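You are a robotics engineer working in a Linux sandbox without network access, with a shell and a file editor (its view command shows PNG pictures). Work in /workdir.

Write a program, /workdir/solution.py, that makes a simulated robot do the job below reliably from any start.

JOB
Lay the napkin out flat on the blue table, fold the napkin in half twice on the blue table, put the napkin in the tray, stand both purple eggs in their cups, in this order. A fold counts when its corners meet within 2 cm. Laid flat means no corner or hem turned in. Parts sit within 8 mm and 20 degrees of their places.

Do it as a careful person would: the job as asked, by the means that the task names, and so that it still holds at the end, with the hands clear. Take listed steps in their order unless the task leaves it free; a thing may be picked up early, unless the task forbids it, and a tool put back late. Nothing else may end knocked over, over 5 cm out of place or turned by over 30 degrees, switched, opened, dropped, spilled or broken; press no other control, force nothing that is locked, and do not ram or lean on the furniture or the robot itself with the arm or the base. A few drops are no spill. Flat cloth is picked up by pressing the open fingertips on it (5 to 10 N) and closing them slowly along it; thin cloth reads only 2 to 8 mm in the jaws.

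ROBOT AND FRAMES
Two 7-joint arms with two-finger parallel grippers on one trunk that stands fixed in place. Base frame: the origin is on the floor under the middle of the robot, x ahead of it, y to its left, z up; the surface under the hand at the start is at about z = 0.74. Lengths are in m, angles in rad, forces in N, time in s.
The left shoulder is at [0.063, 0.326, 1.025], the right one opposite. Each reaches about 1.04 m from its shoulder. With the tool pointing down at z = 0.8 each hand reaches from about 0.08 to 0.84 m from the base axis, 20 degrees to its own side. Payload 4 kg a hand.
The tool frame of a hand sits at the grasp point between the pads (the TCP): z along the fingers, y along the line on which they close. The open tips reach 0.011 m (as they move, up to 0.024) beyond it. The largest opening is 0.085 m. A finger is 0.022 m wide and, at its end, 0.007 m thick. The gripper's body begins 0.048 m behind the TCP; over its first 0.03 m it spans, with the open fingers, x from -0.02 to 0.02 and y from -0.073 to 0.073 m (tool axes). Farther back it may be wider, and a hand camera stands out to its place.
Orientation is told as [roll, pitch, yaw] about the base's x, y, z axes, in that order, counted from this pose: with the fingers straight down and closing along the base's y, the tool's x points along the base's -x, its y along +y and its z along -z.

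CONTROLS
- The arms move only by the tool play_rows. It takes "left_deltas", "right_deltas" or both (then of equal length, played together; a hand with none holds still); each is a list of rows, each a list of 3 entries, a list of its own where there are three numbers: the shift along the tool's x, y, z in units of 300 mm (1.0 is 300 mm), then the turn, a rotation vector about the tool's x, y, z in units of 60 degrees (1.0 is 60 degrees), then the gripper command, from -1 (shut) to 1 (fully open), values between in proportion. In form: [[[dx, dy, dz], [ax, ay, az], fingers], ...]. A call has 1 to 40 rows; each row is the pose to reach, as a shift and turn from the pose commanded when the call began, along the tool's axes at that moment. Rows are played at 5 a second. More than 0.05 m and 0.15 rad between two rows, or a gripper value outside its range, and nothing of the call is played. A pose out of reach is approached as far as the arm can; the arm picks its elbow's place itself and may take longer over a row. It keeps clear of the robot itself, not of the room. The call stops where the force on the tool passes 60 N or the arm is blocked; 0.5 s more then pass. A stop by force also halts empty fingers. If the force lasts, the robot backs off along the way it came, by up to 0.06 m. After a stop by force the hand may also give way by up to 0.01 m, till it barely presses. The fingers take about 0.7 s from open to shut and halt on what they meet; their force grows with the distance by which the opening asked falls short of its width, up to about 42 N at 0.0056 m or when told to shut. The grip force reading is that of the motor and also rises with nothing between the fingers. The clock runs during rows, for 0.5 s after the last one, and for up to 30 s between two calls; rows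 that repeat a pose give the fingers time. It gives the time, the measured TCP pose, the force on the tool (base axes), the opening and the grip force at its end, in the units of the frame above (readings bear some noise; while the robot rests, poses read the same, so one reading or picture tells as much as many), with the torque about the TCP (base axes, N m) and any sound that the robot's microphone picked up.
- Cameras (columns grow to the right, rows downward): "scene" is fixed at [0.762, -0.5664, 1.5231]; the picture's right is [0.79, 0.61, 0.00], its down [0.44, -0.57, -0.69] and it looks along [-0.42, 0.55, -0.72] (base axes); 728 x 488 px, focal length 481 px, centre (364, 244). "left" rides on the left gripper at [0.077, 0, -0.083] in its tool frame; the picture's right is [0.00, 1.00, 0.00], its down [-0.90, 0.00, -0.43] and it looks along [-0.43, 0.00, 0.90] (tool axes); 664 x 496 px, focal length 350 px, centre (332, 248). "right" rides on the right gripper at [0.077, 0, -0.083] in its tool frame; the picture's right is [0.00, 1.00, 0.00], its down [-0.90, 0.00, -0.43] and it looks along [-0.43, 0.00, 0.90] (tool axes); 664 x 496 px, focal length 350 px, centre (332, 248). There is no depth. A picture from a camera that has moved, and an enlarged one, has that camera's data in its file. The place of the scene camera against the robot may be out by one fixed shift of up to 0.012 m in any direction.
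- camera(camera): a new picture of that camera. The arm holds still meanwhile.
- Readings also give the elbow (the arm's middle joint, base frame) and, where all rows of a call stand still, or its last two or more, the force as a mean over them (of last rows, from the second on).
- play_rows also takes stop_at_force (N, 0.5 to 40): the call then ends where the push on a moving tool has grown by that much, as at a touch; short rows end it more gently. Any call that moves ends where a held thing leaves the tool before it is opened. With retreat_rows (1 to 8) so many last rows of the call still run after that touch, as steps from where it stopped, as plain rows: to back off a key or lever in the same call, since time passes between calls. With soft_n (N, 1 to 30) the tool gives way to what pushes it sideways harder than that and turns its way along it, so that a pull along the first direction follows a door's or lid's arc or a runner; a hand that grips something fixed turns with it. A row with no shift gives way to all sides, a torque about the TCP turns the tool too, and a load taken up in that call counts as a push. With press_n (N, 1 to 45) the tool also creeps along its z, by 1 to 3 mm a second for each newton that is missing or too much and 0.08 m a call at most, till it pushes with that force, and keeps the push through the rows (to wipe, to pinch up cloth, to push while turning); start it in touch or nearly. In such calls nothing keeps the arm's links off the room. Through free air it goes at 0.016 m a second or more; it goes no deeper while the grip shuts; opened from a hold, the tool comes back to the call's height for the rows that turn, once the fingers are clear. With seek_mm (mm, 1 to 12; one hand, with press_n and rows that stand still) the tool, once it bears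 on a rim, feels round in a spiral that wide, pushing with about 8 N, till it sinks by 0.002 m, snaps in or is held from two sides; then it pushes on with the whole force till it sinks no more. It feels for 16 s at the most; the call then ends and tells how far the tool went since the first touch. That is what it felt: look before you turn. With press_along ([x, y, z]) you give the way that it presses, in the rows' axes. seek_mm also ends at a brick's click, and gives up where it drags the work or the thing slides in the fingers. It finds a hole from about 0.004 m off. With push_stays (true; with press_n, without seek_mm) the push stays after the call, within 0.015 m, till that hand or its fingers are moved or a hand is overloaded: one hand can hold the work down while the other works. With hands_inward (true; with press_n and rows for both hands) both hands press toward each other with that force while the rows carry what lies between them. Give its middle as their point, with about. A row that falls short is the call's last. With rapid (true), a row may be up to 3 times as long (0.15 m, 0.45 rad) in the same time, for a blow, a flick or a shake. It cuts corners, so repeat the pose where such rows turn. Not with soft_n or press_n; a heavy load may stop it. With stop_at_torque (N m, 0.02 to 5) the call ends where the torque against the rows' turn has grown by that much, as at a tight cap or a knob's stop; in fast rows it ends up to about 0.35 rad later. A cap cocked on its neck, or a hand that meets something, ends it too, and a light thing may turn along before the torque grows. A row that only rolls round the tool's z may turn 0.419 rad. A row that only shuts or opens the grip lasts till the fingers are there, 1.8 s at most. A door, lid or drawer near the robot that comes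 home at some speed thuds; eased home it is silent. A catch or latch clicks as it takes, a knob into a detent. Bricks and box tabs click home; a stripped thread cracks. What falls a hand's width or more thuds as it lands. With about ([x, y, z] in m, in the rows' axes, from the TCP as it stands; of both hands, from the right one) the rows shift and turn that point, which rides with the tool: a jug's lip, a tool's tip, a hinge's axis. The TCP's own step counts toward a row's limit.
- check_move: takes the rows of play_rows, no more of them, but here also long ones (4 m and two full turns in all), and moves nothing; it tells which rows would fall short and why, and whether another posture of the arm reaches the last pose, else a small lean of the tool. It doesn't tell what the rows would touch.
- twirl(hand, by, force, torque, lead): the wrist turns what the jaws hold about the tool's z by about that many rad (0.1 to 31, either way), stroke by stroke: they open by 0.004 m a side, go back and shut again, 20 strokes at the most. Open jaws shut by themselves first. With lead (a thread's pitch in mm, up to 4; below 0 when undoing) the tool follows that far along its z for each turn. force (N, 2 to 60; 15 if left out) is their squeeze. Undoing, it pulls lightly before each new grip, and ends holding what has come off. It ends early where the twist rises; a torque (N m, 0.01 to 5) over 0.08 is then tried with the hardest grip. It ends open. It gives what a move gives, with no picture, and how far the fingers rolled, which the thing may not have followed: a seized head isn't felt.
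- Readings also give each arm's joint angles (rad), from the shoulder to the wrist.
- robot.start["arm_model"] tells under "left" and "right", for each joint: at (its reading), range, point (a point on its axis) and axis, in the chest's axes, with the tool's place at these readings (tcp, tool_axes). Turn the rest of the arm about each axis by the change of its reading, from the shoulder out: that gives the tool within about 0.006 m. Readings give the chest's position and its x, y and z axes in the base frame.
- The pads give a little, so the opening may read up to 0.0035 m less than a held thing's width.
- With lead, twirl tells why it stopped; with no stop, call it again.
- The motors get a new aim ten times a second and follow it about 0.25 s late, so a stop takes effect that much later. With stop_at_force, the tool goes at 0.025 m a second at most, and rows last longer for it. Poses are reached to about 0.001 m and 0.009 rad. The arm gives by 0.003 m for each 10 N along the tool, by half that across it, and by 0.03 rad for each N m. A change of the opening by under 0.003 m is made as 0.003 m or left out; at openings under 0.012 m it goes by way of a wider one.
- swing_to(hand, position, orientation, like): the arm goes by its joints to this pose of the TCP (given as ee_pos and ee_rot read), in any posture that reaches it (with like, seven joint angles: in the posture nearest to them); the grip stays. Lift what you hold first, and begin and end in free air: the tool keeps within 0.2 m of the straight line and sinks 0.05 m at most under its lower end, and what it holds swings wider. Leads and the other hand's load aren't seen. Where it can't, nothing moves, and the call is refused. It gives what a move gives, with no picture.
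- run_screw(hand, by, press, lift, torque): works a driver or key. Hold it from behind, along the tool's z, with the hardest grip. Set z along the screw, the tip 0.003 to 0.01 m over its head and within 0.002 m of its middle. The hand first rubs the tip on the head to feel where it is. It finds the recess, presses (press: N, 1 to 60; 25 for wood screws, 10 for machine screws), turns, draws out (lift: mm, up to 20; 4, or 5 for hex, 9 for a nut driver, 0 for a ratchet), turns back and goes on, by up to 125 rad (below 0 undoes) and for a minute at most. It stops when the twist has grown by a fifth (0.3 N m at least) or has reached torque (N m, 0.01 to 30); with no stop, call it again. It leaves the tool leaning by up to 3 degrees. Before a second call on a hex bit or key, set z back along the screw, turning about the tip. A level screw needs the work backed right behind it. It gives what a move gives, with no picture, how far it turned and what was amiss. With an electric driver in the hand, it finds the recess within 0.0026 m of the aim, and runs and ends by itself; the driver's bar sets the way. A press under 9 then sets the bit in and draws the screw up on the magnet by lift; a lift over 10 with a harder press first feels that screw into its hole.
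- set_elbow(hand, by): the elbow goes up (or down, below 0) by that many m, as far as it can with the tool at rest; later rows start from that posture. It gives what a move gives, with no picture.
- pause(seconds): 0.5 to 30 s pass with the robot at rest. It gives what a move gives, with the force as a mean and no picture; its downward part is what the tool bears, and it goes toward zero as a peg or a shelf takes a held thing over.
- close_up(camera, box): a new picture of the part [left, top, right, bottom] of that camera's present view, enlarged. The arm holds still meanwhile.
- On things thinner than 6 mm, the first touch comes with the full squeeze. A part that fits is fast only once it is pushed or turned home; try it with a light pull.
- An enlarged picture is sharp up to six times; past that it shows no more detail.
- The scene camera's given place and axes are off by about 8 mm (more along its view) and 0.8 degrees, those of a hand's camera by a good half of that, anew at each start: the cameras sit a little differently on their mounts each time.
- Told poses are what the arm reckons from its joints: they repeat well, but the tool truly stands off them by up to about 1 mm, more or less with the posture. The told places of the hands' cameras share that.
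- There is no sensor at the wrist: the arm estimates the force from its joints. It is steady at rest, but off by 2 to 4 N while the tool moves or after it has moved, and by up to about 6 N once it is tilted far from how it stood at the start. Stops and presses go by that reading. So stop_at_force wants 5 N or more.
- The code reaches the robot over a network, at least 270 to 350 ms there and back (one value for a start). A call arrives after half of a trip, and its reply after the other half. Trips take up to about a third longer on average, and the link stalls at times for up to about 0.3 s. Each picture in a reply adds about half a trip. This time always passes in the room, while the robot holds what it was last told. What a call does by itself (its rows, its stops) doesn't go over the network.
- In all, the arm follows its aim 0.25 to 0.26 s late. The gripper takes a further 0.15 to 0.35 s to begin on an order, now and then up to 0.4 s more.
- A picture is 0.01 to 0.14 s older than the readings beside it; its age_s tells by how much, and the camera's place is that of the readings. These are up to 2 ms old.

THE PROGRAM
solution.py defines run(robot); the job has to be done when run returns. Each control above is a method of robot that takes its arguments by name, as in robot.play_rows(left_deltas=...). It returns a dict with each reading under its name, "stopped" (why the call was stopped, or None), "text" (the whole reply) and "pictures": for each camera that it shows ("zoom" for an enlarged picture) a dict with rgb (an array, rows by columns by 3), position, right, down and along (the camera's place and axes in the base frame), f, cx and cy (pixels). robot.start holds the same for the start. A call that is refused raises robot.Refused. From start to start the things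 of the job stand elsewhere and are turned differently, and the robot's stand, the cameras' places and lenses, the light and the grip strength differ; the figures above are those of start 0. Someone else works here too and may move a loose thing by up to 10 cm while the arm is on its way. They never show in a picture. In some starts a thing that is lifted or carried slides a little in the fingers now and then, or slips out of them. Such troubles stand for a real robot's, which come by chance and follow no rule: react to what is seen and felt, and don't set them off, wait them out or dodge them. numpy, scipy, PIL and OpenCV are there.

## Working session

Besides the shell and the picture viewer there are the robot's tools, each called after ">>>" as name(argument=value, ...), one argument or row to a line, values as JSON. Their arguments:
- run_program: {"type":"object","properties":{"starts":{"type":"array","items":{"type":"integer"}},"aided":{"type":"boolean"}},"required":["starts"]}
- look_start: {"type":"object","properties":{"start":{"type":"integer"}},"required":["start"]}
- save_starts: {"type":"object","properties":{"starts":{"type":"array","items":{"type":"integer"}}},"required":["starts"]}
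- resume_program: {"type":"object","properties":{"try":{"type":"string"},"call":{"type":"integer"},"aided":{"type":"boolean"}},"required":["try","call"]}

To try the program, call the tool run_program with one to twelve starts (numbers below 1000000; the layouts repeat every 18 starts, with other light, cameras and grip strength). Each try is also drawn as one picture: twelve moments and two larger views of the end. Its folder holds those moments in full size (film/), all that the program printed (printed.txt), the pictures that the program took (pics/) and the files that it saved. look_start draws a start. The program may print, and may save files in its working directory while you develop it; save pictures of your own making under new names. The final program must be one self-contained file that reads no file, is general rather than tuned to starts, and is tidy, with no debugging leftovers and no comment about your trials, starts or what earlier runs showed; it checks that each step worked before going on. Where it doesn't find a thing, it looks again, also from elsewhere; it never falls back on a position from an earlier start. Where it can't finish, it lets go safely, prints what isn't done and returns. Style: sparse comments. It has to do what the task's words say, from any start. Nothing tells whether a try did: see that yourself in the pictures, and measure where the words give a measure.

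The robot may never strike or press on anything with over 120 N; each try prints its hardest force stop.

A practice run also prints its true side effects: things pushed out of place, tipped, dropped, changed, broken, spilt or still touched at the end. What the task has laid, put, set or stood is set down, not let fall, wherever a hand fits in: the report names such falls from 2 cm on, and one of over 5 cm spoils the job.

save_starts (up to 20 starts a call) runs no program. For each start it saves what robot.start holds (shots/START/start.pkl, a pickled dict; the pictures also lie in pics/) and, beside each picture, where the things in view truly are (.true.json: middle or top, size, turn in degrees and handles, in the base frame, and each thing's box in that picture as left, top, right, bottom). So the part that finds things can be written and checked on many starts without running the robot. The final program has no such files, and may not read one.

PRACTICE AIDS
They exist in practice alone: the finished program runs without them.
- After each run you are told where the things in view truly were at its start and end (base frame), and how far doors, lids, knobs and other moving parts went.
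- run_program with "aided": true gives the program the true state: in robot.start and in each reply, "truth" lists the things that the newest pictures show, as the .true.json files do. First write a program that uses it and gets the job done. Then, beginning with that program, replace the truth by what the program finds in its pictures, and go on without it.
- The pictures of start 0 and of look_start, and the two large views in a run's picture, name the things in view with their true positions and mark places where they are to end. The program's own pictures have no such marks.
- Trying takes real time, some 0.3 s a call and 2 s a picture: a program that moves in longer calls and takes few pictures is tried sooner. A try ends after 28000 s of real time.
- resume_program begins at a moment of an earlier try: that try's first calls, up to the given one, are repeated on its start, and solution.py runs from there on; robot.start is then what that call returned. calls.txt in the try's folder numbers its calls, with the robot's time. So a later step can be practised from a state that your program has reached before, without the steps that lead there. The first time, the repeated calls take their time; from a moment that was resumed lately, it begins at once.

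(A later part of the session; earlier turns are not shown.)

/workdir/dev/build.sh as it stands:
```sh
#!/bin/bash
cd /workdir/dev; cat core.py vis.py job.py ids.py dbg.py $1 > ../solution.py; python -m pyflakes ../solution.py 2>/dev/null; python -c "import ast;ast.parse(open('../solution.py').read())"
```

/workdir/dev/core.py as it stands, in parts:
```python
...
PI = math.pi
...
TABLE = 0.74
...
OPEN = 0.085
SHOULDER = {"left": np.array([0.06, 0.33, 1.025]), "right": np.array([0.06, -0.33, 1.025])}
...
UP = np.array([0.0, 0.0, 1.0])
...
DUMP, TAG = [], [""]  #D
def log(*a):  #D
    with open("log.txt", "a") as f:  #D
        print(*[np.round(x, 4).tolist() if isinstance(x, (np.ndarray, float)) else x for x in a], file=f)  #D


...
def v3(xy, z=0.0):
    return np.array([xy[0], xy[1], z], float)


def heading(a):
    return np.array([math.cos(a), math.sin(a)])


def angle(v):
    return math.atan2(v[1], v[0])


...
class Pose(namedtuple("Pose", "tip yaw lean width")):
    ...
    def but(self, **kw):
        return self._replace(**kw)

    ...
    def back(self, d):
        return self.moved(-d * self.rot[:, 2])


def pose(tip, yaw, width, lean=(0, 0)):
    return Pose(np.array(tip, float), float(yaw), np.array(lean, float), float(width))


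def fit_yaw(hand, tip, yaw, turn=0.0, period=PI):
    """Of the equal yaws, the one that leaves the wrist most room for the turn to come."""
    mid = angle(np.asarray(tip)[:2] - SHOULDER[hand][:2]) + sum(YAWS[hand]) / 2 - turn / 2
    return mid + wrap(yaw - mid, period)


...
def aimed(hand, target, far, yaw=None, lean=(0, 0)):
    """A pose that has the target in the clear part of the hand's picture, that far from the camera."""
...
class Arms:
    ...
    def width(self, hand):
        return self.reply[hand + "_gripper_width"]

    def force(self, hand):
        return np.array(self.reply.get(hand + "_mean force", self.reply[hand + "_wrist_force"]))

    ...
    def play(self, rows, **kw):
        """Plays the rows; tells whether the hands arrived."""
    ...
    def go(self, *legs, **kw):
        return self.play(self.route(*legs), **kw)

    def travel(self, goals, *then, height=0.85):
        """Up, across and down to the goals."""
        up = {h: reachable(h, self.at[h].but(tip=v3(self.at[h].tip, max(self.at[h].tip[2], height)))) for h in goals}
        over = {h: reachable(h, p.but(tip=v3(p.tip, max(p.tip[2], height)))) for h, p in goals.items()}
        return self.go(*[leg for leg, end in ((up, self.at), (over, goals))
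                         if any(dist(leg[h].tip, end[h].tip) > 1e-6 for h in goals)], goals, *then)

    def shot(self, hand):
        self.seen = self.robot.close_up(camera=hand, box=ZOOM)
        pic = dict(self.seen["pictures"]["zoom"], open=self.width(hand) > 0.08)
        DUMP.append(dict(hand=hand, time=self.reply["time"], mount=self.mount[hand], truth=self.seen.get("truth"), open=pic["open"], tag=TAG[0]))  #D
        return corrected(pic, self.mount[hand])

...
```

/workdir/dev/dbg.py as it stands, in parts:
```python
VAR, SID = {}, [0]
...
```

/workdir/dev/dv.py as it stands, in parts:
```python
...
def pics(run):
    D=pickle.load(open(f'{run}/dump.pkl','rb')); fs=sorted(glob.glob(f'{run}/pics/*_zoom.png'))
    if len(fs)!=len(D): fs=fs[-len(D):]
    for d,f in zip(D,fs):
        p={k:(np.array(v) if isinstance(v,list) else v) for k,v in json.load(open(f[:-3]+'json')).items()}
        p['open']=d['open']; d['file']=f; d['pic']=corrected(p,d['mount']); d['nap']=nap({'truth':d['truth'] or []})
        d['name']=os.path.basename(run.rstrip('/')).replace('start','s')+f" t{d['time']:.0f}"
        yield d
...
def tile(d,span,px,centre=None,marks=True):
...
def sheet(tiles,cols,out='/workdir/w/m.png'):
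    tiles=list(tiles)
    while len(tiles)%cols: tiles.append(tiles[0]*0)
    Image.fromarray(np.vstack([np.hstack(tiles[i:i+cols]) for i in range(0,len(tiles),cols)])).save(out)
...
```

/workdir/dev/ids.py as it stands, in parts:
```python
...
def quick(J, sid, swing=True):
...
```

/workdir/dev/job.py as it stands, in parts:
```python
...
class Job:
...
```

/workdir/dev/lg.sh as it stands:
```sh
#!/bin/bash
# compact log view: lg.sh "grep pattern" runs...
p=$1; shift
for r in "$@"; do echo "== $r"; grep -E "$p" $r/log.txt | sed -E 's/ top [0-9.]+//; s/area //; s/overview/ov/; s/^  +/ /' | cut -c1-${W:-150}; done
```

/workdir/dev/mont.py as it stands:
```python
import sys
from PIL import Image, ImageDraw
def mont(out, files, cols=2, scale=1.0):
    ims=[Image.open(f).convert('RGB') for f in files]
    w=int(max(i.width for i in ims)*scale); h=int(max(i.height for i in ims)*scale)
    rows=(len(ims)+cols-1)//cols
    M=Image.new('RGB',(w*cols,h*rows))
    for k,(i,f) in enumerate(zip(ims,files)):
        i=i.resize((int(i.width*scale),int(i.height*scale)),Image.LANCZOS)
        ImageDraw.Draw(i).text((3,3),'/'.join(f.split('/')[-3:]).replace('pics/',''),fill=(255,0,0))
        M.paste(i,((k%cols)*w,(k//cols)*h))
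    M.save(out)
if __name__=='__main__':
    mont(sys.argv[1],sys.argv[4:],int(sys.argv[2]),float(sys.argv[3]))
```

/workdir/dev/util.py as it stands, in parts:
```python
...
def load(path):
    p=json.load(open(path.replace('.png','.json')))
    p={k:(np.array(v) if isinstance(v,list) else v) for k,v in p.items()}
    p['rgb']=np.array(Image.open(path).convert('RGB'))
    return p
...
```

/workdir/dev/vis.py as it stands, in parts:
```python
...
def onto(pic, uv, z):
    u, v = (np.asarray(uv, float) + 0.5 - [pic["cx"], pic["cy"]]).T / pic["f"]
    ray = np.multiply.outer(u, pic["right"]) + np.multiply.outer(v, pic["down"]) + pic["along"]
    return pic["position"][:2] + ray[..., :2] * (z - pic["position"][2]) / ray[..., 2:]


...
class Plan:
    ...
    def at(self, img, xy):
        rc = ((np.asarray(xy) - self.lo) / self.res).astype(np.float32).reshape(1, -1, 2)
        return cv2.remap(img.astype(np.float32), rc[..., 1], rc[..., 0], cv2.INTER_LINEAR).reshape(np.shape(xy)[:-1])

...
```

```bash
cd /workdir; for s in 0 1 2 3 4 5 6 7 8 9 10 15; do echo "== $s $(head -1 runs/037_start$s/log.txt) cycles $(grep -c CYCLE runs/037_start$s/log.txt)"; grep -E "FOLD|@swept|@start|CRASH|GiveUp" runs/037_start$s/log.txt | cut -c1-170; done
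```

```text
== 0 {'glance': 0, 'inset': 0.017} cycles 2
FOLD1 174.4 open 0.5 top 0.757 z [1, 14, 9, 2] d01,12,23,30,02,13 [352, 11, 352, 4, 356, 349] [2, 10] [-3, 2]
  @start [[-359,-3,1],[-7,-14,14],[-4,-5,9],[-356,-3,2]] 356 355 []
  @swept [[-13,-5,13],[-2,-7,2],[-7,7,1],[3,-7,15]] 22 17 []
FOLD2 213.0 open 0.26 top 0.764 z [13, 2, 1, 15] d01,12,23,30,02,13 [16, 15, 22, 17, 18, 14] [12, 9] [-15, 7]
== 1 {'glance': 1, 'inset': 0.017} cycles 2
FOLD1 145.5 open 0.51 top 0.755 z [1, 1, 2, 1] d01,12,23,30,02,13 [356, 11, 356, 3, 358, 354] [4, 10] [-1, 3]
  @start [[-361,-4,1],[-5,-13,1],[-3,-2,2],[-358,-2,1]] 358 358 []
  @swept [[-13,-10,16],[-7,-7,1],[-5,3,3],[-6,-1,12]] 20 15 []
FOLD2 176.0 open 0.27 top 0.757 z [16, 1, 3, 12] d01,12,23,30,02,13 [17, 10, 10, 12, 20, 12] [4, 9] [-2, 11]
== 2 {'glance': 0, 'inset': 0.028} cycles 2
FOLD1 144.2 open 0.51 top 0.756 z [15, 1, 6, 11] d01,12,23,30,02,13 [353, 7, 349, 12, 354, 349] [2, 4] [2, 11]
  @start [[-356,-19,15],[-3,-8,1],[-2,-4,6],[-351,-9,11]] 354 354 []
  @swept [[-6,-18,11],[-6,-6,1],[-3,-4,5],[0,-17,3]] 15 14 []
FOLD2 173.2 open 0.27 top 0.755 z [11, 1, 5, 3] d01,12,23,30,02,13 [15, 5, 14, 10, 15, 13] [-1, 3] [-5, 4]
== 3 {'glance': 1, 'inset': 0.028} cycles 9
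CRASH Traceback (most recent call last):
    raise GiveUp("the napkin would not lie flat")
<run_path>.GiveUp: the napkin would not lie flat
== 4 {'glance': 0, 'inset': 0.017} cycles 9
CRASH Traceback (most recent call last):
    raise GiveUp("the napkin would not lie flat")
<run_path>.GiveUp: the napkin would not lie flat
== 5 {'glance': 1, 'inset': 0.017} cycles 2
FOLD1 142.0 open 0.51 top 0.75 z [2, 1, 2, 8] d01,12,23,30,02,13 [355, 7, 355, 9, 361, 348] [-7, 1] [-5, 4]
  @start [[-364,-4,2],[-9,-1,1],[-3,-4,2],[-358,-3,8]] 361 361 []
  @swept [[-11,3,12],[-10,3,1],[-2,1,1],[-3,0,2]] 14 9 []
FOLD2 170.2 open 0.27 top 0.757 z [12, 1, 1, 2] d01,12,23,30,02,13 [11, 8, 1, 13, 14, 8] [-8, 2] [-8, 2]
== 6 {'glance': 0, 'inset': 0.028} cycles 3
FOLD1 184.5 open 0.51 top 0.753 z [1, 1, 1, 1] d01,12,23,30,02,13 [357, 6, 358, 5, 362, 353] [-3, 5] [-1, 5]
  @start [[-364,-9,1],[-8,-10,1],[-3,-7,1],[-361,-6,1]] 362 362 []
  @swept [[-10,-8,11],[-9,-4,1],[-3,-1,1],[-1,-12,13]] 16 11 []
FOLD2 225.6 open 0.27 top 0.756 z [11, 1, 1, 13] d01,12,23,30,02,13 [11, 7, 16, 10, 14, 16] [-3, 6] [-10, 2]
== 7 {'glance': 1, 'inset': 0.028} cycles 3
FOLD1 179.9 open 0.51 top 0.752 z [2, 1, 2, 12] d01,12,23,30,02,13 [351, 4, 351, 11, 355, 347] [-3, 3] [-2, 4]
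  @start [[-357,-7,2],[-6,-6,1],[-2,-5,2],[-353,-5,12]] 355 355 []
  @swept [[1,-2,12],[-2,-4,1],[0,-2,2],[9,-6,2]] 13 11 []
FOLD2 219.7 open 0.26 top 0.756 z [12, 1, 2, 2] d01,12,23,30,02,13 [11, 3, 10, 13, 10, 11] [0, 3] [-9, 1]
== 8 {'glance': 0, 'inset': 0.017} cycles 2
FOLD1 143.3 open 0.51 top 0.752 z [1, 1, 3, 1] d01,12,23,30,02,13 [356, 7, 356, 4, 361, 351] [-2, 6] [-3, 3]
  @start [[-363,-5,1],[-8,-8,1],[-3,-4,3],[-359,-4,1]] 361 361 []
  @swept [[48,-20,12],[13,-8,1],[20,-2,1],[45,-16,11]] 39 37 []
FOLD2 183.8 open 0.27 top 0.758 z [12, 1, 1, 11] d01,12,23,30,02,13 [39, 9, 30, 5, 35, 34] [-3, 9] [5, 2]
== 9 {'glance': 1, 'inset': 0.017} cycles 5
FOLD1 279.4 open 0.51 top 0.75 z [1, 1, 7, 2] d01,12,23,30,02,13 [354, 6, 352, 3, 355, 352] [0, 1] [-2, 2]
  @start [[-359,-1,1],[-5,-2,1],[-4,-1,7],[-356,-1,2]] 355 355 []
  @swept [[-17,-2,13],[-8,-1,1],[-5,-1,5],[-12,-4,13]] 15 11 []
FOLD2 309.6 open 0.27 top 0.756 z [13, 1, 5, 13] d01,12,23,30,02,13 [15, 5, 11, 5, 14, 13] [-2, 1] [-5, 1]
== 10 {'glance': 0, 'inset': 0.028} cycles 2
FOLD1 148.7 open 0.51 top 0.752 z [1, 2, 9, 5] d01,12,23,30,02,13 [354, 10, 355, 5, 357, 352] [1, 7] [-1, 3]
  @start [[-360,-9,1],[-5,-9,2],[-3,-2,9],[-357,-7,5]] 357 357 []
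  @swept [[-10,-2,15],[-3,-10,1],[0,-5,4],[-1,-2,10]] 17 10 []
FOLD2 182.2 open 0.27 top 0.755 z [15, 1, 4, 10] d01,12,23,30,02,13 [17, 7, 7, 10, 15, 12] [0, 6] [-7, 5]
== 15 {'glance': 1, 'inset': 0.028} cycles 3
FOLD1 191.9 open 0.51 top 0.755 z [1, 1, 2, 5] d01,12,23,30,02,13 [354, 6, 355, 10, 359, 350] [-2, 6] [0, 9]
  @start [[-361,-10,1],[-7,-8,1],[-2,-4,2],[-357,-3,5]] 359 359 []
  @swept [[-8,-10,12],[-11,-9,1],[-6,-5,1],[-2,0,9]] 16 13 []
FOLD2 221.9 open 0.27 top 0.757 z [12, 1, 1, 9] d01,12,23,30,02,13 [11, 6, 11, 12, 12, 16] [-2, 6] [0, 12]
```

```bash
cd /workdir; W=130 dev/lg.sh "overview|square|CYCLE" runs/037_start3 runs/037_start4 | sed -E 's/ c[0-9]k.*//'; python3 dev/dv.py 9 0.5 200 "high(d) or d['pic']['position'][2]>1.2" runs/037_start3 runs/037_start4 runs/037_start9
```

```text
== runs/037_start3
ov 19.5 0.32 [184, 85, 100, 254] z [1, 11, 1, 2] 0.325 
CYCLE w1 0.271 [0.6605, 0.3131] C [0.7547, 0.1326] D
ov 51.6 0.36 [281, 105, 34, 303] z [1, 1, 2, 2] 0.355 CUT
ov 54.4 0.36 [281, 105, 34, 303] z [1, 1, 2, 2] 0.360 CUT
CYCLE w1 0.229 [0.4983, 0.1775] - [0.7272, 0.0847] S
ov 87.9 0.38 [320, 119, 163, 316] z [1, 1, 1, 1] 0.393 
CYCLE w-1 0.289 [0.6862, 0.436] C [0.5234, 0.3247] C
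ov 122.7 0.53 [220, 122, 296, 338] z [4, 6, 3, 1] 0.539 
CYCLE w1 0.24 [0.6964, 0.2016] C [0.4874, 0.0836] -
ov 156.5 0.93 [338, 307, 301, 298] z [2, 1, 1, 8] 0.947 
 square 0.9469 0.3388 [28, 15, 16, 7] 0.0204
CYCLE w-1 0.2789 [0.4034, 0.3934] - [0.3988, 0.1096] -
ov 194.3 0.94 [339, 319, 315, 335] z [1, 0, 1, 4] 0.960 
 square 0.9597 0.3391 [26, 14, 6, 6] 0.0198
CYCLE w1 0.289 [0.7486, 0.3406] - [0.7315, 0.046] -
ov 228.1 0.95 [340, 336, 326, 330] z [2, 5, 1, 6] 0.967 
 square 0.967 0.3427 [22, 6, 14, 6] 0.0163
CYCLE w-1 0.2844 [0.4055, 0.415] - [0.402, 0.1256] -
ov 263.3 0.96 [341, 325, 319, 346] z [3, 1, 1, 4] 0.982 
 square 0.9816 0.3383 [24, 5, 8, 9] 0.0181
CYCLE w1 0.289 [0.7513, 0.3524] - [0.739, 0.0565] -
ov 298.4 0.95 [325, 333, 325, 335] z [1, 8, 1, 1] 0.976 
 square 0.9757 0.3425 [21, 7, 16, 7] 0.0154
CYCLE w-1 0.289 [0.4065, 0.4224] - [0.4051, 0.127] -
== runs/037_start4
ov 19.7 0.34 [191, 78, 131, 244] z [0, 5, 2, 3] 0.341 
CYCLE w1 0.207 [0.5599, 0.3239] - [0.7312, 0.1869] S
ov 55.3 0.72 [316, 259, 257, 254] z [2, 6, 13, 1] 0.734 
CYCLE w-1 0.271 [0.3847, 0.2815] S [0.3613, 0.0117] C
ov 89.5 0.87 [345, 271, 330, 338] z [12, 3, 7, 6] 0.885 
CYCLE w1 0.2803 [0.6784, 0.3304] - [0.7082, 0.0467] -
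ov 122.9 0.93 [341, 276, 287, 339] z [12, 7, 11, 1] 0.940 
 square 0.94 0.326 [27, 11, 7, 9] 0.0209
CYCLE w-1 0.2672 [0.3845, 0.2436] - [0.373, -0.0283] -
ov 158.6 0.94 [332, 299, 297, 331] z [9, 17, 14, 1] 0.963 
 square 0.9633 0.3292 [22, 5, 15, 7] 0.0167
CYCLE w1 0.289 [0.6795, 0.3289] - [0.6848, 0.0278] -
ov 193.2 0.91 [307, 331, 326, 339] z [5, 23, 16, 1] 0.926 
CYCLE w-1 0.2888 [0.3606, 0.2577] - [0.3739, -0.0358] -
ov 227.8 0.91 [328, 322, 337, 344] z [1, 19, 16, 1] 0.926 
CYCLE w1 0.289 [0.69, 0.3136] - [0.705, 0.0162] -
ov 261.1 0.91 [284, 343, 334, 332] z [1, 16, 11, 1] 0.922 
CYCLE w-1 0.289 [0.3591, 0.2556] C [0.3833, -0.0302] C
ov 294.8 0.92 [340, 329, 307, 338] z [4, 10, 13, 1] 0.942 
 square 0.9418 0.3082 [1, 9, 13, 18] 0.0129
CYCLE w1 0.289 [0.6507, 0.327] - [0.6796, 0.027] -
```

View /workdir/w/m.png

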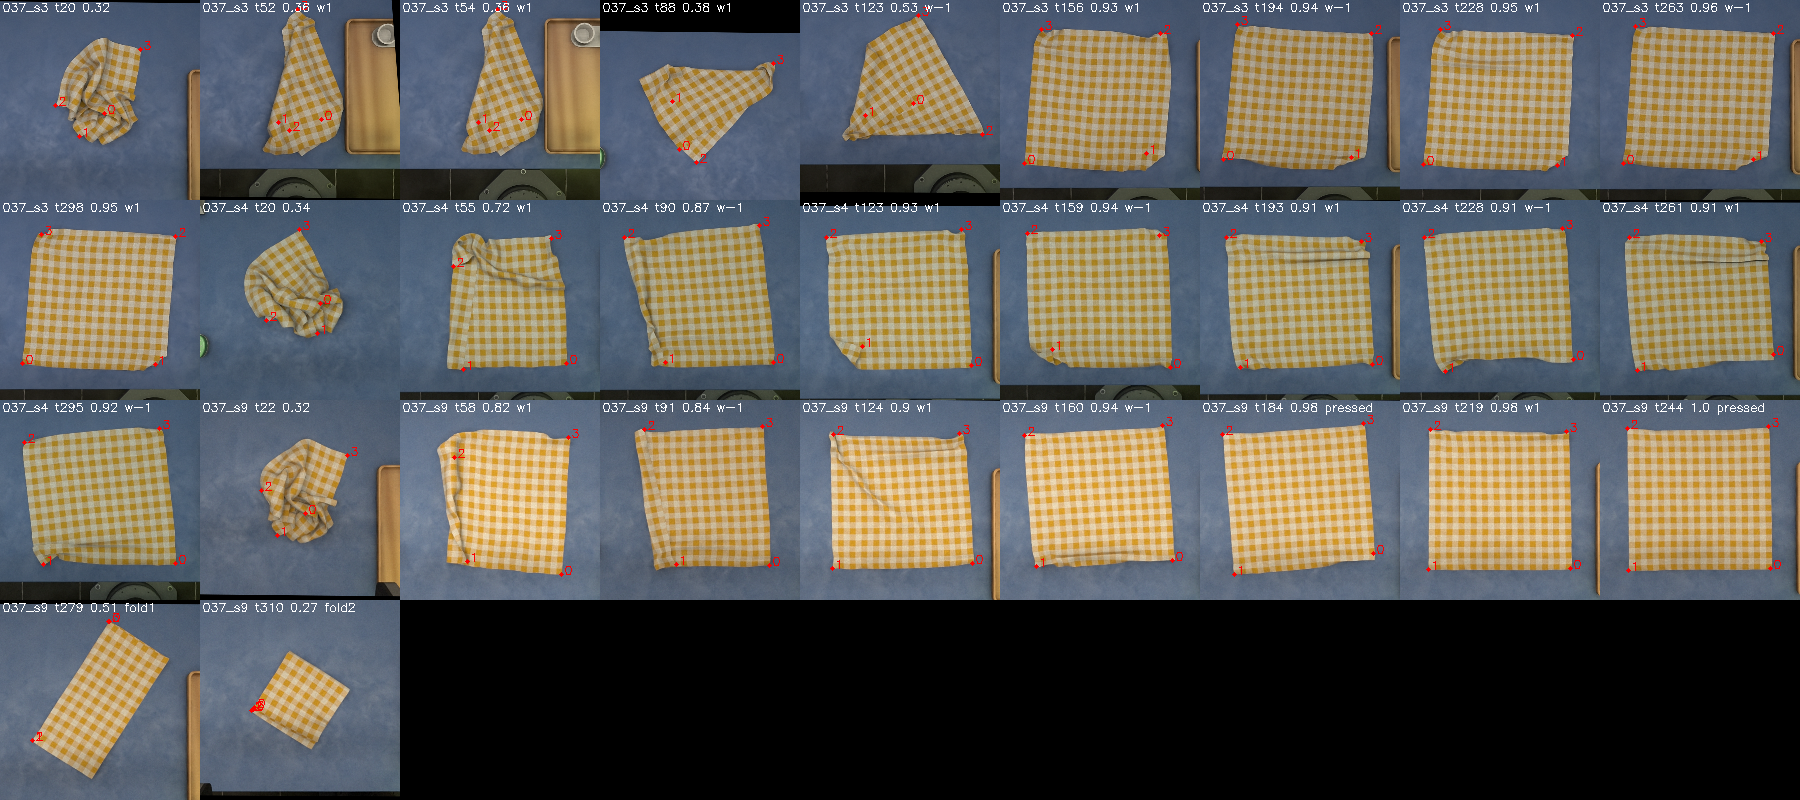

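```bash
cd /workdir; tail -12 runs/037_start8/log.txt | cut -c1-200; for s in 0 1 2 5 6 7 9 10 15; do echo "== $s"; grep -E "@carried|@opened|pinch" runs/037_start$s/log.txt | tail -3 | cut -c1-150; done; cat > dev/x.py <<'E'
import sys; sys.argv=['x']; exec(open('/workdir/dev/dv.py').read().split("if __name__")[0])
T=[]
for r in ('037_start3','037_start4'):
    for d in pics('/workdir/runs/'+r):
        if d['pic']['position'][2]<1.1 and d['nap'] and d['time']>120:
            c=np.array(d['nap']['own_corners'])[:,:2]; g=onto(d['pic'],[332,200],TABLE)
            j=np.linalg.norm(c-g,axis=1).argmin()
            if j in (1,3): T.append(tile(d,0.13,260,c[j]))
sheet(T,7)
E
python3 dev/x.py
```

```text
  square 0.9948 0.3477 [0, 2, 9, 4] 0.0076
  pinch 123.9 [('left', [0.0, 0.0], 1.65, 0.0019), ('right', [-0.01, 0.0], 4.79, 0.0019)]
overview 143.3 0.51 top 0.752 [4, 356, 7, 356] z [1, 1, 3, 1] area 0.515  c2k0:0.96(1,3) c1k1:0.92(-99,-142) c0k2:0.92(-97,-143) c0k1:0.71(2,3)
FOLD1 143.3 open 0.51 top 0.752 z [1, 1, 3, 1] d01,12,23,30,02,13 [356, 7, 356, 4, 361, 351] [-2, 6] [-3, 3]
  @start [[-363,-5,1],[-8,-8,1],[-3,-4,3],[-359,-4,1]] 361 361 []
  pinch 151.9 [('left', [0.01, 0.04], 4.13, 0.0019), ('right', [-0.13, -0.3], 4.12, 0.0013)]
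  pinch 161.6 [('left', [0.01, 0.05], 4.12, 0.0024), ('right', [-0.15, -0.31], 4.13, 0.0024)]
  @carried [[-40,-10,3],[6,-2,1],[13,4,2],[-35,-13,6]] 55 55 [0.0019, 0.0024]
  @opened [[-47,-13,5],[18,-11,1],[25,-5,1],[-25,-8,7]] 73 72 []
  @swept [[48,-20,12],[13,-8,1],[20,-2,1],[45,-16,11]] 39 37 []
overview 183.8 0.27 top 0.758 [5, 39, 9, 30] z [12, 1, 1, 11] area 0.274  c1k1:0.94(68,-221) c1k2:0.71(145,-55) c0k2:0.62(-61,-131) c0k2:0.39(-2,7)
FOLD2 183.8 open 0.27 top 0.758 z [12, 1, 1, 11] d01,12,23,30,02,13 [39, 9, 30, 5, 35, 34] [-3, 9] [5, 2]
== 0
  pinch 192.0 [('left', [0.07, 0.02], 4.14, 0.0032)]
  @carried [[-35,-2,8],[-5,-4,5],[-8,10,4],[-35,-2,10]] 31 31 [0.0032, 0.0032]
  @opened [[-28,-6,20],[-1,-5,4],[-7,9,1],[-16,-7,20]] 32 27 []
== 1
  pinch 153.8 [('left', [0.07, 0.02], 4.15, 0.0053), ('right', [-0.15, -0.31], 4.14, 0.0027)]
  @carried [[-35,-7,6],[-2,-9,1],[-1,0,3],[-35,1,11]] 36 35 [0.0053, 0.0027]
  @opened [[-29,-10,15],[-2,-9,1],[0,1,3],[-10,-2,17]] 33 31 []
== 2
  pinch 152.5 [('left', [0.08, 0.05], 4.13, 0.0024), ('right', [-0.16, -0.34], 4.13, 0.0024)]
  @carried [[-35,-3,8],[-6,-4,1],[-4,0,3],[-33,-11,36]] 45 31 [0.0024, 0.0024]
  @opened [[-23,-25,17],[-4,-10,1],[-2,-8,5],[2,-22,5]] 30 27 []
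== 5
  pinch 150.0 [('left', [0.06, 0.02], 4.14, 0.0036), ('right', [-0.14, -0.3], 4.14, 0.0051)]
  @carried [[-33,3,9],[-6,3,1],[2,-2,5],[-33,0,37]] 47 35 [0.0025, 0.0051]
  @opened [[-24,2,18],[-5,2,1],[2,0,1],[2,-2,3]] 31 26 []
== 6
  pinch 202.7 [('left', [0.06, 0.05], 4.13, 0.0071)]
  @carried [[-36,-7,10],[-9,-4,1],[-3,-1,2],[-36,-6,15]] 36 33 [0.0036, 0.0032]
  @opened [[-28,-11,17],[-7,-3,1],[-1,-1,1],[-13,-11,17]] 33 29 []
== 7
  pinch 197.7 [('left', [0.09, 0.04], 4.13, 0.0044)]
  @carried [[-35,-4,9],[-9,-2,1],[-7,0,1],[-40,-12,25]] 42 35 [0.0037, 0.0032]
  @opened [[-19,-3,19],[-7,-3,1],[-5,-1,1],[-1,-10,9]] 22 19 []
== 9
  pinch 288.1 [('left', [0.07, 0.02], 4.14, 0.0036), ('right', [-0.14, -0.3], 4.14, 0.0036)]
  @carried [[-37,2,7],[-3,-1,1],[0,-1,10],[-37,4,11]] 37 37 [0.0041, 0.0036]
  @opened [[-28,-3,21],[-3,-1,1],[0,-1,7],[-19,-4,22]] 32 28 []
== 10
  pinch 158.9 [('left', [0.08, 0.04], 4.15, 0.0041), ('right', [-0.15, -0.35], 4.15, 0.0041)]
  @carried [[-36,1,9],[-1,-8,2],[0,-3,9],[-44,-3,15]] 45 45 [0.0041, 0.0032]
  @opened [[-23,-2,19],[-1,-10,1],[3,-5,5],[-7,-2,18]] 30 26 []
== 15
  pinch 200.2 [('left', [0.02, 0.06], 4.16, 0.0045), ('right', [-0.15, -0.33], 4.15, 0.0032)]
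  @carried [[-35,-8,8],[-8,-9,1],[-3,-5,2],[-45,-2,14]] 44 42 [0.0048, 0.0032]
  @opened [[-25,-11,21],[-7,-9,1],[-4,-6,1],[-11,-1,24]] 30 22 []
```

View /workdir/w/m.png

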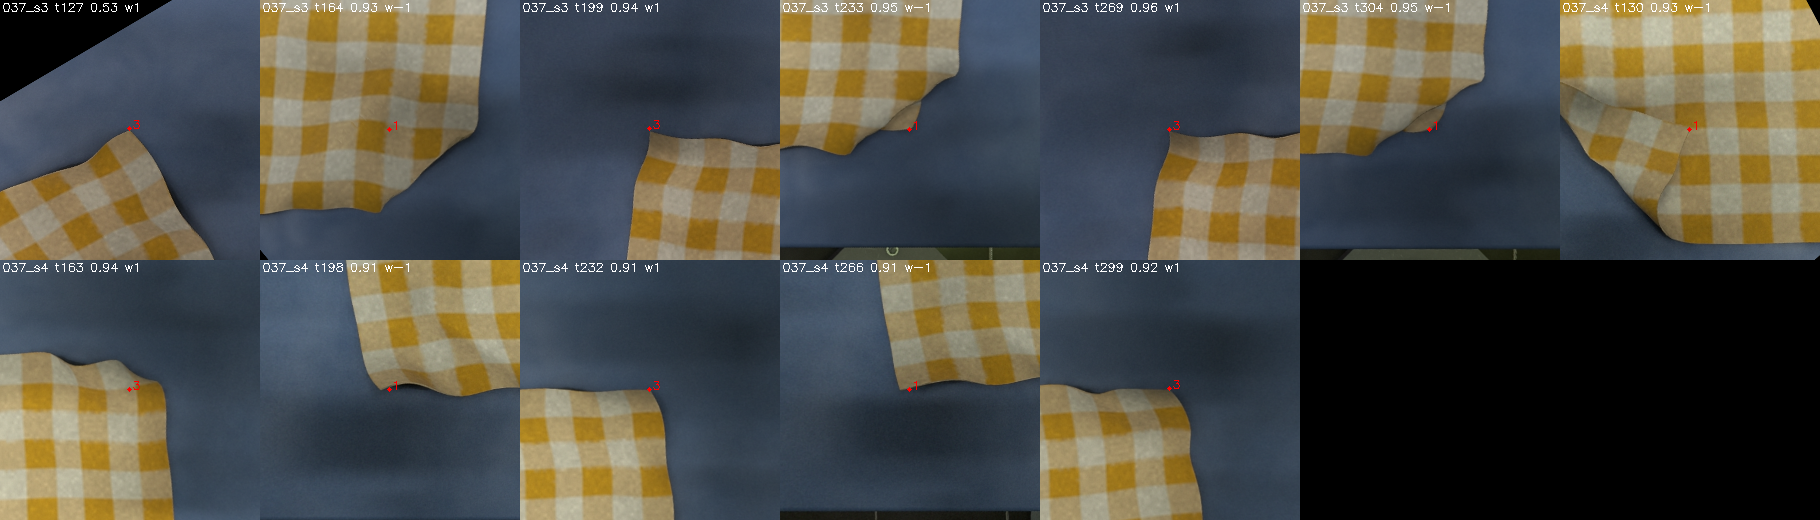

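```bash
cd /workdir; ls shots/0 shots/0/pics; python3 - <<'E'
import json,glob,numpy as np
from PIL import Image
T=[]
for s in range(18):
    for f in glob.glob(f'/workdir/shots/{s}/pics/*right*.true.json'):
        d=json.load(open(f)); im=Image.open(f.replace('.true.json','.png')).convert('RGB')
        for t in (d if isinstance(d,list) else d['things']):
            if 'egg' in t['name'] and 'cup' not in t['name']:
                if s<2: print(t)
                l,tp,r,b=t['box']; cx,cy=(l+r)//2,(tp+b)//2
                T.append(np.array(im.crop((cx-50,cy-50,cx+50,cy+50)).resize((150,150))))
                print(s,np.array(im.crop((cx-8,cy-8,cx+8,cy+8))).reshape(-1,3).mean(0).round(),end=' ')
while len(T)%10:T.append(T[0]*0)
Image.fromarray(np.vstack([np.hstack(T[i:i+10]) for i in range(0,len(T),10)])).save('/workdir/w/m.png')
E
```

```text
shots/0:
pics
start.pkl

shots/0/pics:
000_left.json
000_left.png
000_left.true.json
000_right.json
000_right.png
000_right.true.json
000_scene.json
000_scene.png
000_scene.true.json
{'name': 'purple egg', 'centre': [0.382, -0.395, 0.775], 'size': [0.043, 0.043, 0.055], 'yaw': 90.0, 'tilt': 0, 'foot_top_z': [0.747, 0.803], 'box': [133, 10, 193, 69]}
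0 [114.  70. 115.] {'name': 'purple egg', 'centre': [0.45, -0.395, 0.775], 'size': [0.043, 0.043, 0.055], 'yaw': 90.0, 'tilt': 0, 'foot_top_z': [0.747, 0.803], 'box': [151, 100, 204, 148]}
0 [114.  69. 115.] {'name': 'purple egg', 'centre': [0.346, -0.41, 0.761], 'size': [0.043, 0.043, 0.055], 'yaw': 173.0, 'tilt': 90, 'foot_top_z': [0.74, 0.783], 'box': [158, 0, 211, 66]}
1 [122.  88. 126.] {'name': 'purple egg', 'centre': [0.666, -0.392, 0.761], 'size': [0.043, 0.043, 0.055], 'yaw': 59.0, 'tilt': 90, 'foot_top_z': [0.74, 0.783], 'box': [225, 307, 268, 343]}
1 [105.  67. 121.] 2 [108.  68. 125.] 2 [ 97.  60. 115.] 3 [125.  90. 132.] 3 [102.  69. 129.] 4 [ 99.  66. 120.] 4 [56. 54. 55.] 5 [ 91.  68. 108.] 5 [ 74.  49. 101.] 6 [ 89.  54. 105.] 6 [109.  75. 118.] 7 [121.  86. 126.] 7 [ 99.  63. 121.] 8 [103.  63.  98.] 8 [89. 53. 99.] Traceback (most recent call last):
  File "<stdin>", line 10, in <module>
KeyError: 'box'
```

View /workdir/w/m.png

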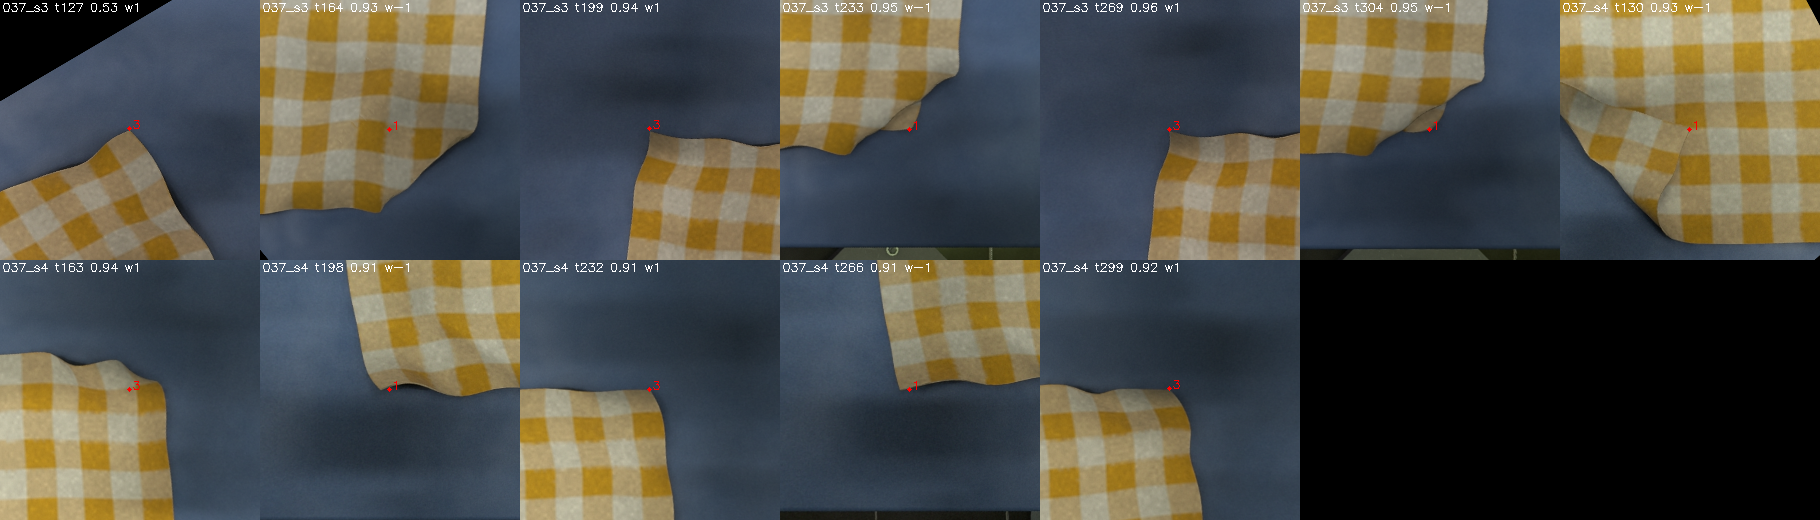

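```bash
cd /workdir/dev; cat > e19.py <<'E'
def main(robot):
    J = Job(robot); A = J.arms
    quick(J, SID[0])
    TAG[0] = "wide"
    A.travel({"right": aimed("right", v3(J.tray + (0.06, -0.15), TABLE), 0.66, lean=(-0.3, 0))})
    A.shot("right")
    eggs = [t for t in A.seen["truth"] if t["name"] == "purple egg"]
    for t in eggs:
        c = np.array(t["centre"])
        yaw = fit_yaw("right", c, angle(c[:2] - SHOULDER["right"][:2]) + PI, 0, 2 * PI)
        for turn, lean in ((0, 0), (1.2, 0.5), (-1.2, 0.5)):
            TAG[0] = f"egg{turn}"
            A.travel({"right": aimed("right", c, 0.22, yaw + turn, -lean * heading(yaw + turn))}, height=0.88)
            A.shot("right")
            log(t, A.at["right"], A.reply["right_joint angles"])
    t = max(eggs, key=lambda t: t["centre"][2])
    if t["centre"][2] > 0.77:
        c = np.array(t["centre"])
        g = pose(c - 0.008 * UP, PI, 0.065)
        A.travel({"right": g.back(0.06)}, ({"right": g}, 0.02))
        A.play([{"right": g.but(width=0.040)}] * 3)
        log("held", A.width("right"), A.reply["right_grasp_force"])
        TAG[0] = "held"; A.shot("right")
        g = g.but(width=0.040)
        p = pose(v3(J.cups[0], 0.805), 1.5 * PI, 0.04)
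        A.go(({"right": g.but(tip=v3(c, 0.805))}, 0.02), ({"right": p}, 0.03))
        A.go(({"right": p.but(tip=v3(p.tip, 0.779))}, 0.01), stop_at_force=8)
        log("down", A.at["right"], A.force("right"))
        A.shot("right"); log([t for t in A.seen["truth"] if t["name"] == "purple egg"])
        A.play([{"right": A.at["right"].but(width=0.06)}] * 3)
        A.go({"right": A.at["right"].back(0.08).but(width=OPEN)})
        c = v3(J.cups[0], 0.785)
        yaw = fit_yaw("right", c, PI, 0, 2 * PI)
        for turn, lean in ((0, 0), (1.2, 0.5), (-1.2, 0.5)):
            TAG[0] = f"cup{turn}"
            A.travel({"right": aimed("right", c, 0.22, yaw + turn, -lean * heading(yaw + turn))}, height=0.88)
            A.shot("right")
        log([t for t in A.seen["truth"] if t["name"] == "purple egg"])
E
./build.sh e19.py
```

```text
(no output)
```

>>> run_program(
  starts=[1,4,10],
  aided=true,
)

```text
start 1: the program ran to its end; ended at 50 s after 18 calls; force stops 0; side effects: none; picture: runs/038_start1/film.png
truly, at the start (base frame, m): napkin middle [0.592, 0.152, 0.757], its own corners [[0.576, 0.114, 0.741], [0.488, 0.175, 0.751], [0.522, 0.257, 0.741], [0.732, 0.102, 0.741]], 31% lying open; blue table top [0.597, 0.248, 0.74], turned 90.0 degrees; breakfast tray top [0.452, -0.23, 0.745], turned -90.0 degrees; purple egg middle [0.346, -0.41, 0.761], turned 173.0 degrees; purple egg middle [0.666, -0.392, 0.761], turned 59.0 degrees; tray middle [0.452, -0.23, 0.75], turned -90.0 degrees; double egg cup middle [0.575, -0.23, 0.76], turned 90.0 degrees; drying stand middle [0.487, -0.415, 0.747], turned -180.0 degrees
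truly, at the end (base frame, m): napkin middle [0.592, 0.152, 0.757], its own corners [[0.576, 0.114, 0.741], [0.488, 0.175, 0.751], [0.522, 0.257, 0.741], [0.732, 0.102, 0.741]], 31% lying open; blue table top [0.597, 0.248, 0.74], turned 90.0 degrees; breakfast tray top [0.452, -0.23, 0.745], turned -90.0 degrees; purple egg middle [0.346, -0.41, 0.761], turned 173.0 degrees; purple egg middle [0.666, -0.392, 0.761], turned 59.0 degrees; drying stand middle [0.487, -0.415, 0.747], turned -180.0 degrees; double egg cup middle [0.575, -0.23, 0.76], turned 90.0 degrees; tray middle [0.452, -0.23, 0.75], turned -90.0 degrees; green iced cake middle [0.417, 0.45, 0.752], turned -175.0 degrees; pink cake box right side middle [0.45, 0.542, 0.741], turned to 0.0 degrees (shut 90.0, open 0.0); pink cake box right back ear middle [0.538, 0.542, 0.741], turned to 0.0 degrees (shut 90.0, open 0.0); pink cake box right front ear middle [0.36, 0.542, 0.741], turned to -0.0 degrees (shut 90.0, open 0.0)
truly, parts that move: pink cake box right side turns from 90 (shut) to 0 (open) degrees: 0 at the start, 0 to 0 on the way, 0 at the end; pink cake box right back ear turns from 90 (shut) to 0 (open) degrees: 0 at the start, 0 to 0 on the way, 0 at the end; pink cake box right front ear turns from 90 (shut) to 0 (open) degrees: -0 at the start, -0 to -0 on the way, -0 at the end

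start 4: the program ran to its end; ended at 78 s after 33 calls; force stops 0; side effects: none; picture: runs/038_start4/film.png
truly, at the start (base frame, m): napkin middle [0.582, 0.204, 0.757], its own corners [[0.572, 0.151, 0.74], [0.495, 0.159, 0.745], [0.527, 0.286, 0.742], [0.756, 0.202, 0.743]], 34% lying open; blue table top [0.647, 0.248, 0.74], turned 90.0 degrees; breakfast tray top [0.502, -0.23, 0.745], turned -90.0 degrees; purple egg middle [0.715, -0.438, 0.761], turned 69.0 degrees; purple egg middle [0.542, -0.405, 0.775], turned 88.0 degrees; green iced cake middle [0.467, 0.45, 0.752], turned -175.0 degrees; drying stand middle [0.508, -0.404, 0.747], turned 178.0 degrees; pink cake box right side middle [0.5, 0.542, 0.741], turned to 0.0 degrees (shut 90.0, open 0.0)
truly, at the end (base frame, m): napkin middle [0.582, 0.204, 0.757], its own corners [[0.572, 0.151, 0.74], [0.495, 0.159, 0.745], [0.527, 0.286, 0.742], [0.756, 0.202, 0.743]], 34% lying open; blue table top [0.647, 0.248, 0.74], turned 90.0 degrees; breakfast tray top [0.502, -0.23, 0.745], turned -90.0 degrees; purple egg middle [0.715, -0.438, 0.761], turned 69.0 degrees; purple egg middle [0.626, -0.196, 0.79], turned 178.0 degrees; double egg cup middle [0.625, -0.23, 0.76], turned 90.0 degrees; tray middle [0.502, -0.23, 0.75], turned -90.0 degrees; drying stand middle [0.508, -0.404, 0.747], turned 178.0 degrees; green iced cake middle [0.467, 0.45, 0.752], turned -175.0 degrees; pink cake box right front ear middle [0.41, 0.542, 0.741], turned to -0.0 degrees (shut 90.0, open 0.0); pink cake box right side middle [0.5, 0.542, 0.741], turned to 0.0 degrees (shut 90.0, open 0.0); pink cake box right back ear middle [0.588, 0.542, 0.741], turned to 0.0 degrees (shut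 90.0, open 0.0)
truly, parts that move: pink cake box right side turns from 90 (shut) to 0 (open) degrees: 0 at the start, 0 to 0 on the way, 0 at the end; pink cake box right front ear turns from 90 (shut) to 0 (open) degrees: -0 at the start, -0 to -0 on the way, -0 at the end; pink cake box right back ear turns from 90 (shut) to 0 (open) degrees: 0 at the start, 0 to 0 on the way, 0 at the end

start 10: the program ran to its end; ended at 79 s after 33 calls; force stops 0; side effects: none; picture: runs/038_start10/film.png
truly, at the start (base frame, m): napkin middle [0.544, 0.262, 0.756], its own corners [[0.505, 0.252, 0.741], [0.444, 0.294, 0.748], [0.549, 0.364, 0.741], [0.69, 0.181, 0.743]], 33% lying open; blue table top [0.547, 0.348, 0.74], turned 90.0 degrees; breakfast tray top [0.402, -0.13, 0.745], turned -90.0 degrees; purple egg middle [0.353, -0.31, 0.775], turned 70.0 degrees; purple egg middle [0.65, -0.268, 0.761], turned 25.0 degrees; double egg cup middle [0.525, -0.13, 0.76], turned 90.0 degrees; tray middle [0.402, -0.13, 0.75], turned -90.0 degrees; drying stand middle [0.385, -0.322, 0.747], turned 160.0 degrees; green iced cake middle [0.367, 0.55, 0.752], turned -175.0 degrees
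truly, at the end (base frame, m): napkin middle [0.544, 0.262, 0.756], its own corners [[0.505, 0.252, 0.741], [0.444, 0.294, 0.748], [0.549, 0.364, 0.741], [0.69, 0.181, 0.743]], 33% lying open; blue table top [0.547, 0.348, 0.74], turned 90.0 degrees; breakfast tray top [0.402, -0.13, 0.745], turned -90.0 degrees; purple egg middle [0.524, -0.094, 0.79], turned 160.0 degrees; purple egg middle [0.65, -0.268, 0.761], turned 25.0 degrees; double egg cup middle [0.525, -0.13, 0.76], turned 90.0 degrees; tray middle [0.402, -0.13, 0.75], turned -90.0 degrees; drying stand middle [0.385, -0.322, 0.747], turned 160.0 degrees; green iced cake middle [0.367, 0.55, 0.752], turned -175.0 degrees
```

```bash
cd /workdir; cut -c1-420 runs/038_start4/log.txt | grep -vE "^\{" ; grep -hE "^ +!|held|down|CRASH" runs/038_start1/log.txt runs/038_start10/log.txt | cut -c1-200; python3 dev/mont.py w/m.png 6 0.42 runs/038_start4/pics/*zoom.png runs/038_start10/pics/*zoom.png; python3 -c "
import json,glob
for f in sorted(glob.glob('/workdir/runs/038_start4/pics/*zoom.json'))[:1]: print(open(f).read())"
```

```text
swing right 6.9 [-0.257, 0.253, -0.489, 1.607, 0.12, 1.314, -0.251] None
swing left 16.7 [-0.147, 0.251, -0.419, 1.597, 0.11, 1.316, -0.286] None
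held 0.0424 6.5
down Pose(tip=array([ 0.6245, -0.1962,  0.779 ]), yaw=4.71238898038469, lean=array([0., 0.]), width=0.04) [-3.1, -1.4, 2.9]
[{'name': 'purple egg', 'centre': [0.715, -0.438, 0.761], 'size': [0.043, 0.043, 0.055], 'yaw': 69.0, 'tilt': 90, 'foot_top_z': [0.74, 0.783]}, {'name': 'purple egg', 'centre': [0.626, -0.196, 0.79], 'size': [0.043, 0.043, 0.055], 'yaw': 178.0, 'tilt': 1, 'foot_top_z': [0.762, 0.817]}]
[{'name': 'purple egg', 'centre': [0.715, -0.438, 0.761], 'size': [0.043, 0.043, 0.055], 'yaw': 69.0, 'tilt': 90, 'foot_top_z': [0.74, 0.783]}, {'name': 'purple egg', 'centre': [0.626, -0.196, 0.79], 'size': [0.043, 0.043, 0.055], 'yaw': 178.0, 'tilt': 0, 'foot_top_z': [0.762, 0.817]}]
held 0.0424 5.5
down Pose(tip=array([ 0.5254, -0.0954,  0.779 ]), yaw=4.71238898038469, lean=array([0., 0.]), width=0.04) [-1.7, -1.5, 7.2]
{"position": [0.4825, -0.3795, 1.3951], "right": [0.0034, -1.0, -0.0005], "down": [-0.9896, -0.0034, 0.1437], "along": [-0.1437, -0.0, -0.9896], "f": 560.0, "cx": 332.0, "cy": 396.8, "age_s": 0.022}
```

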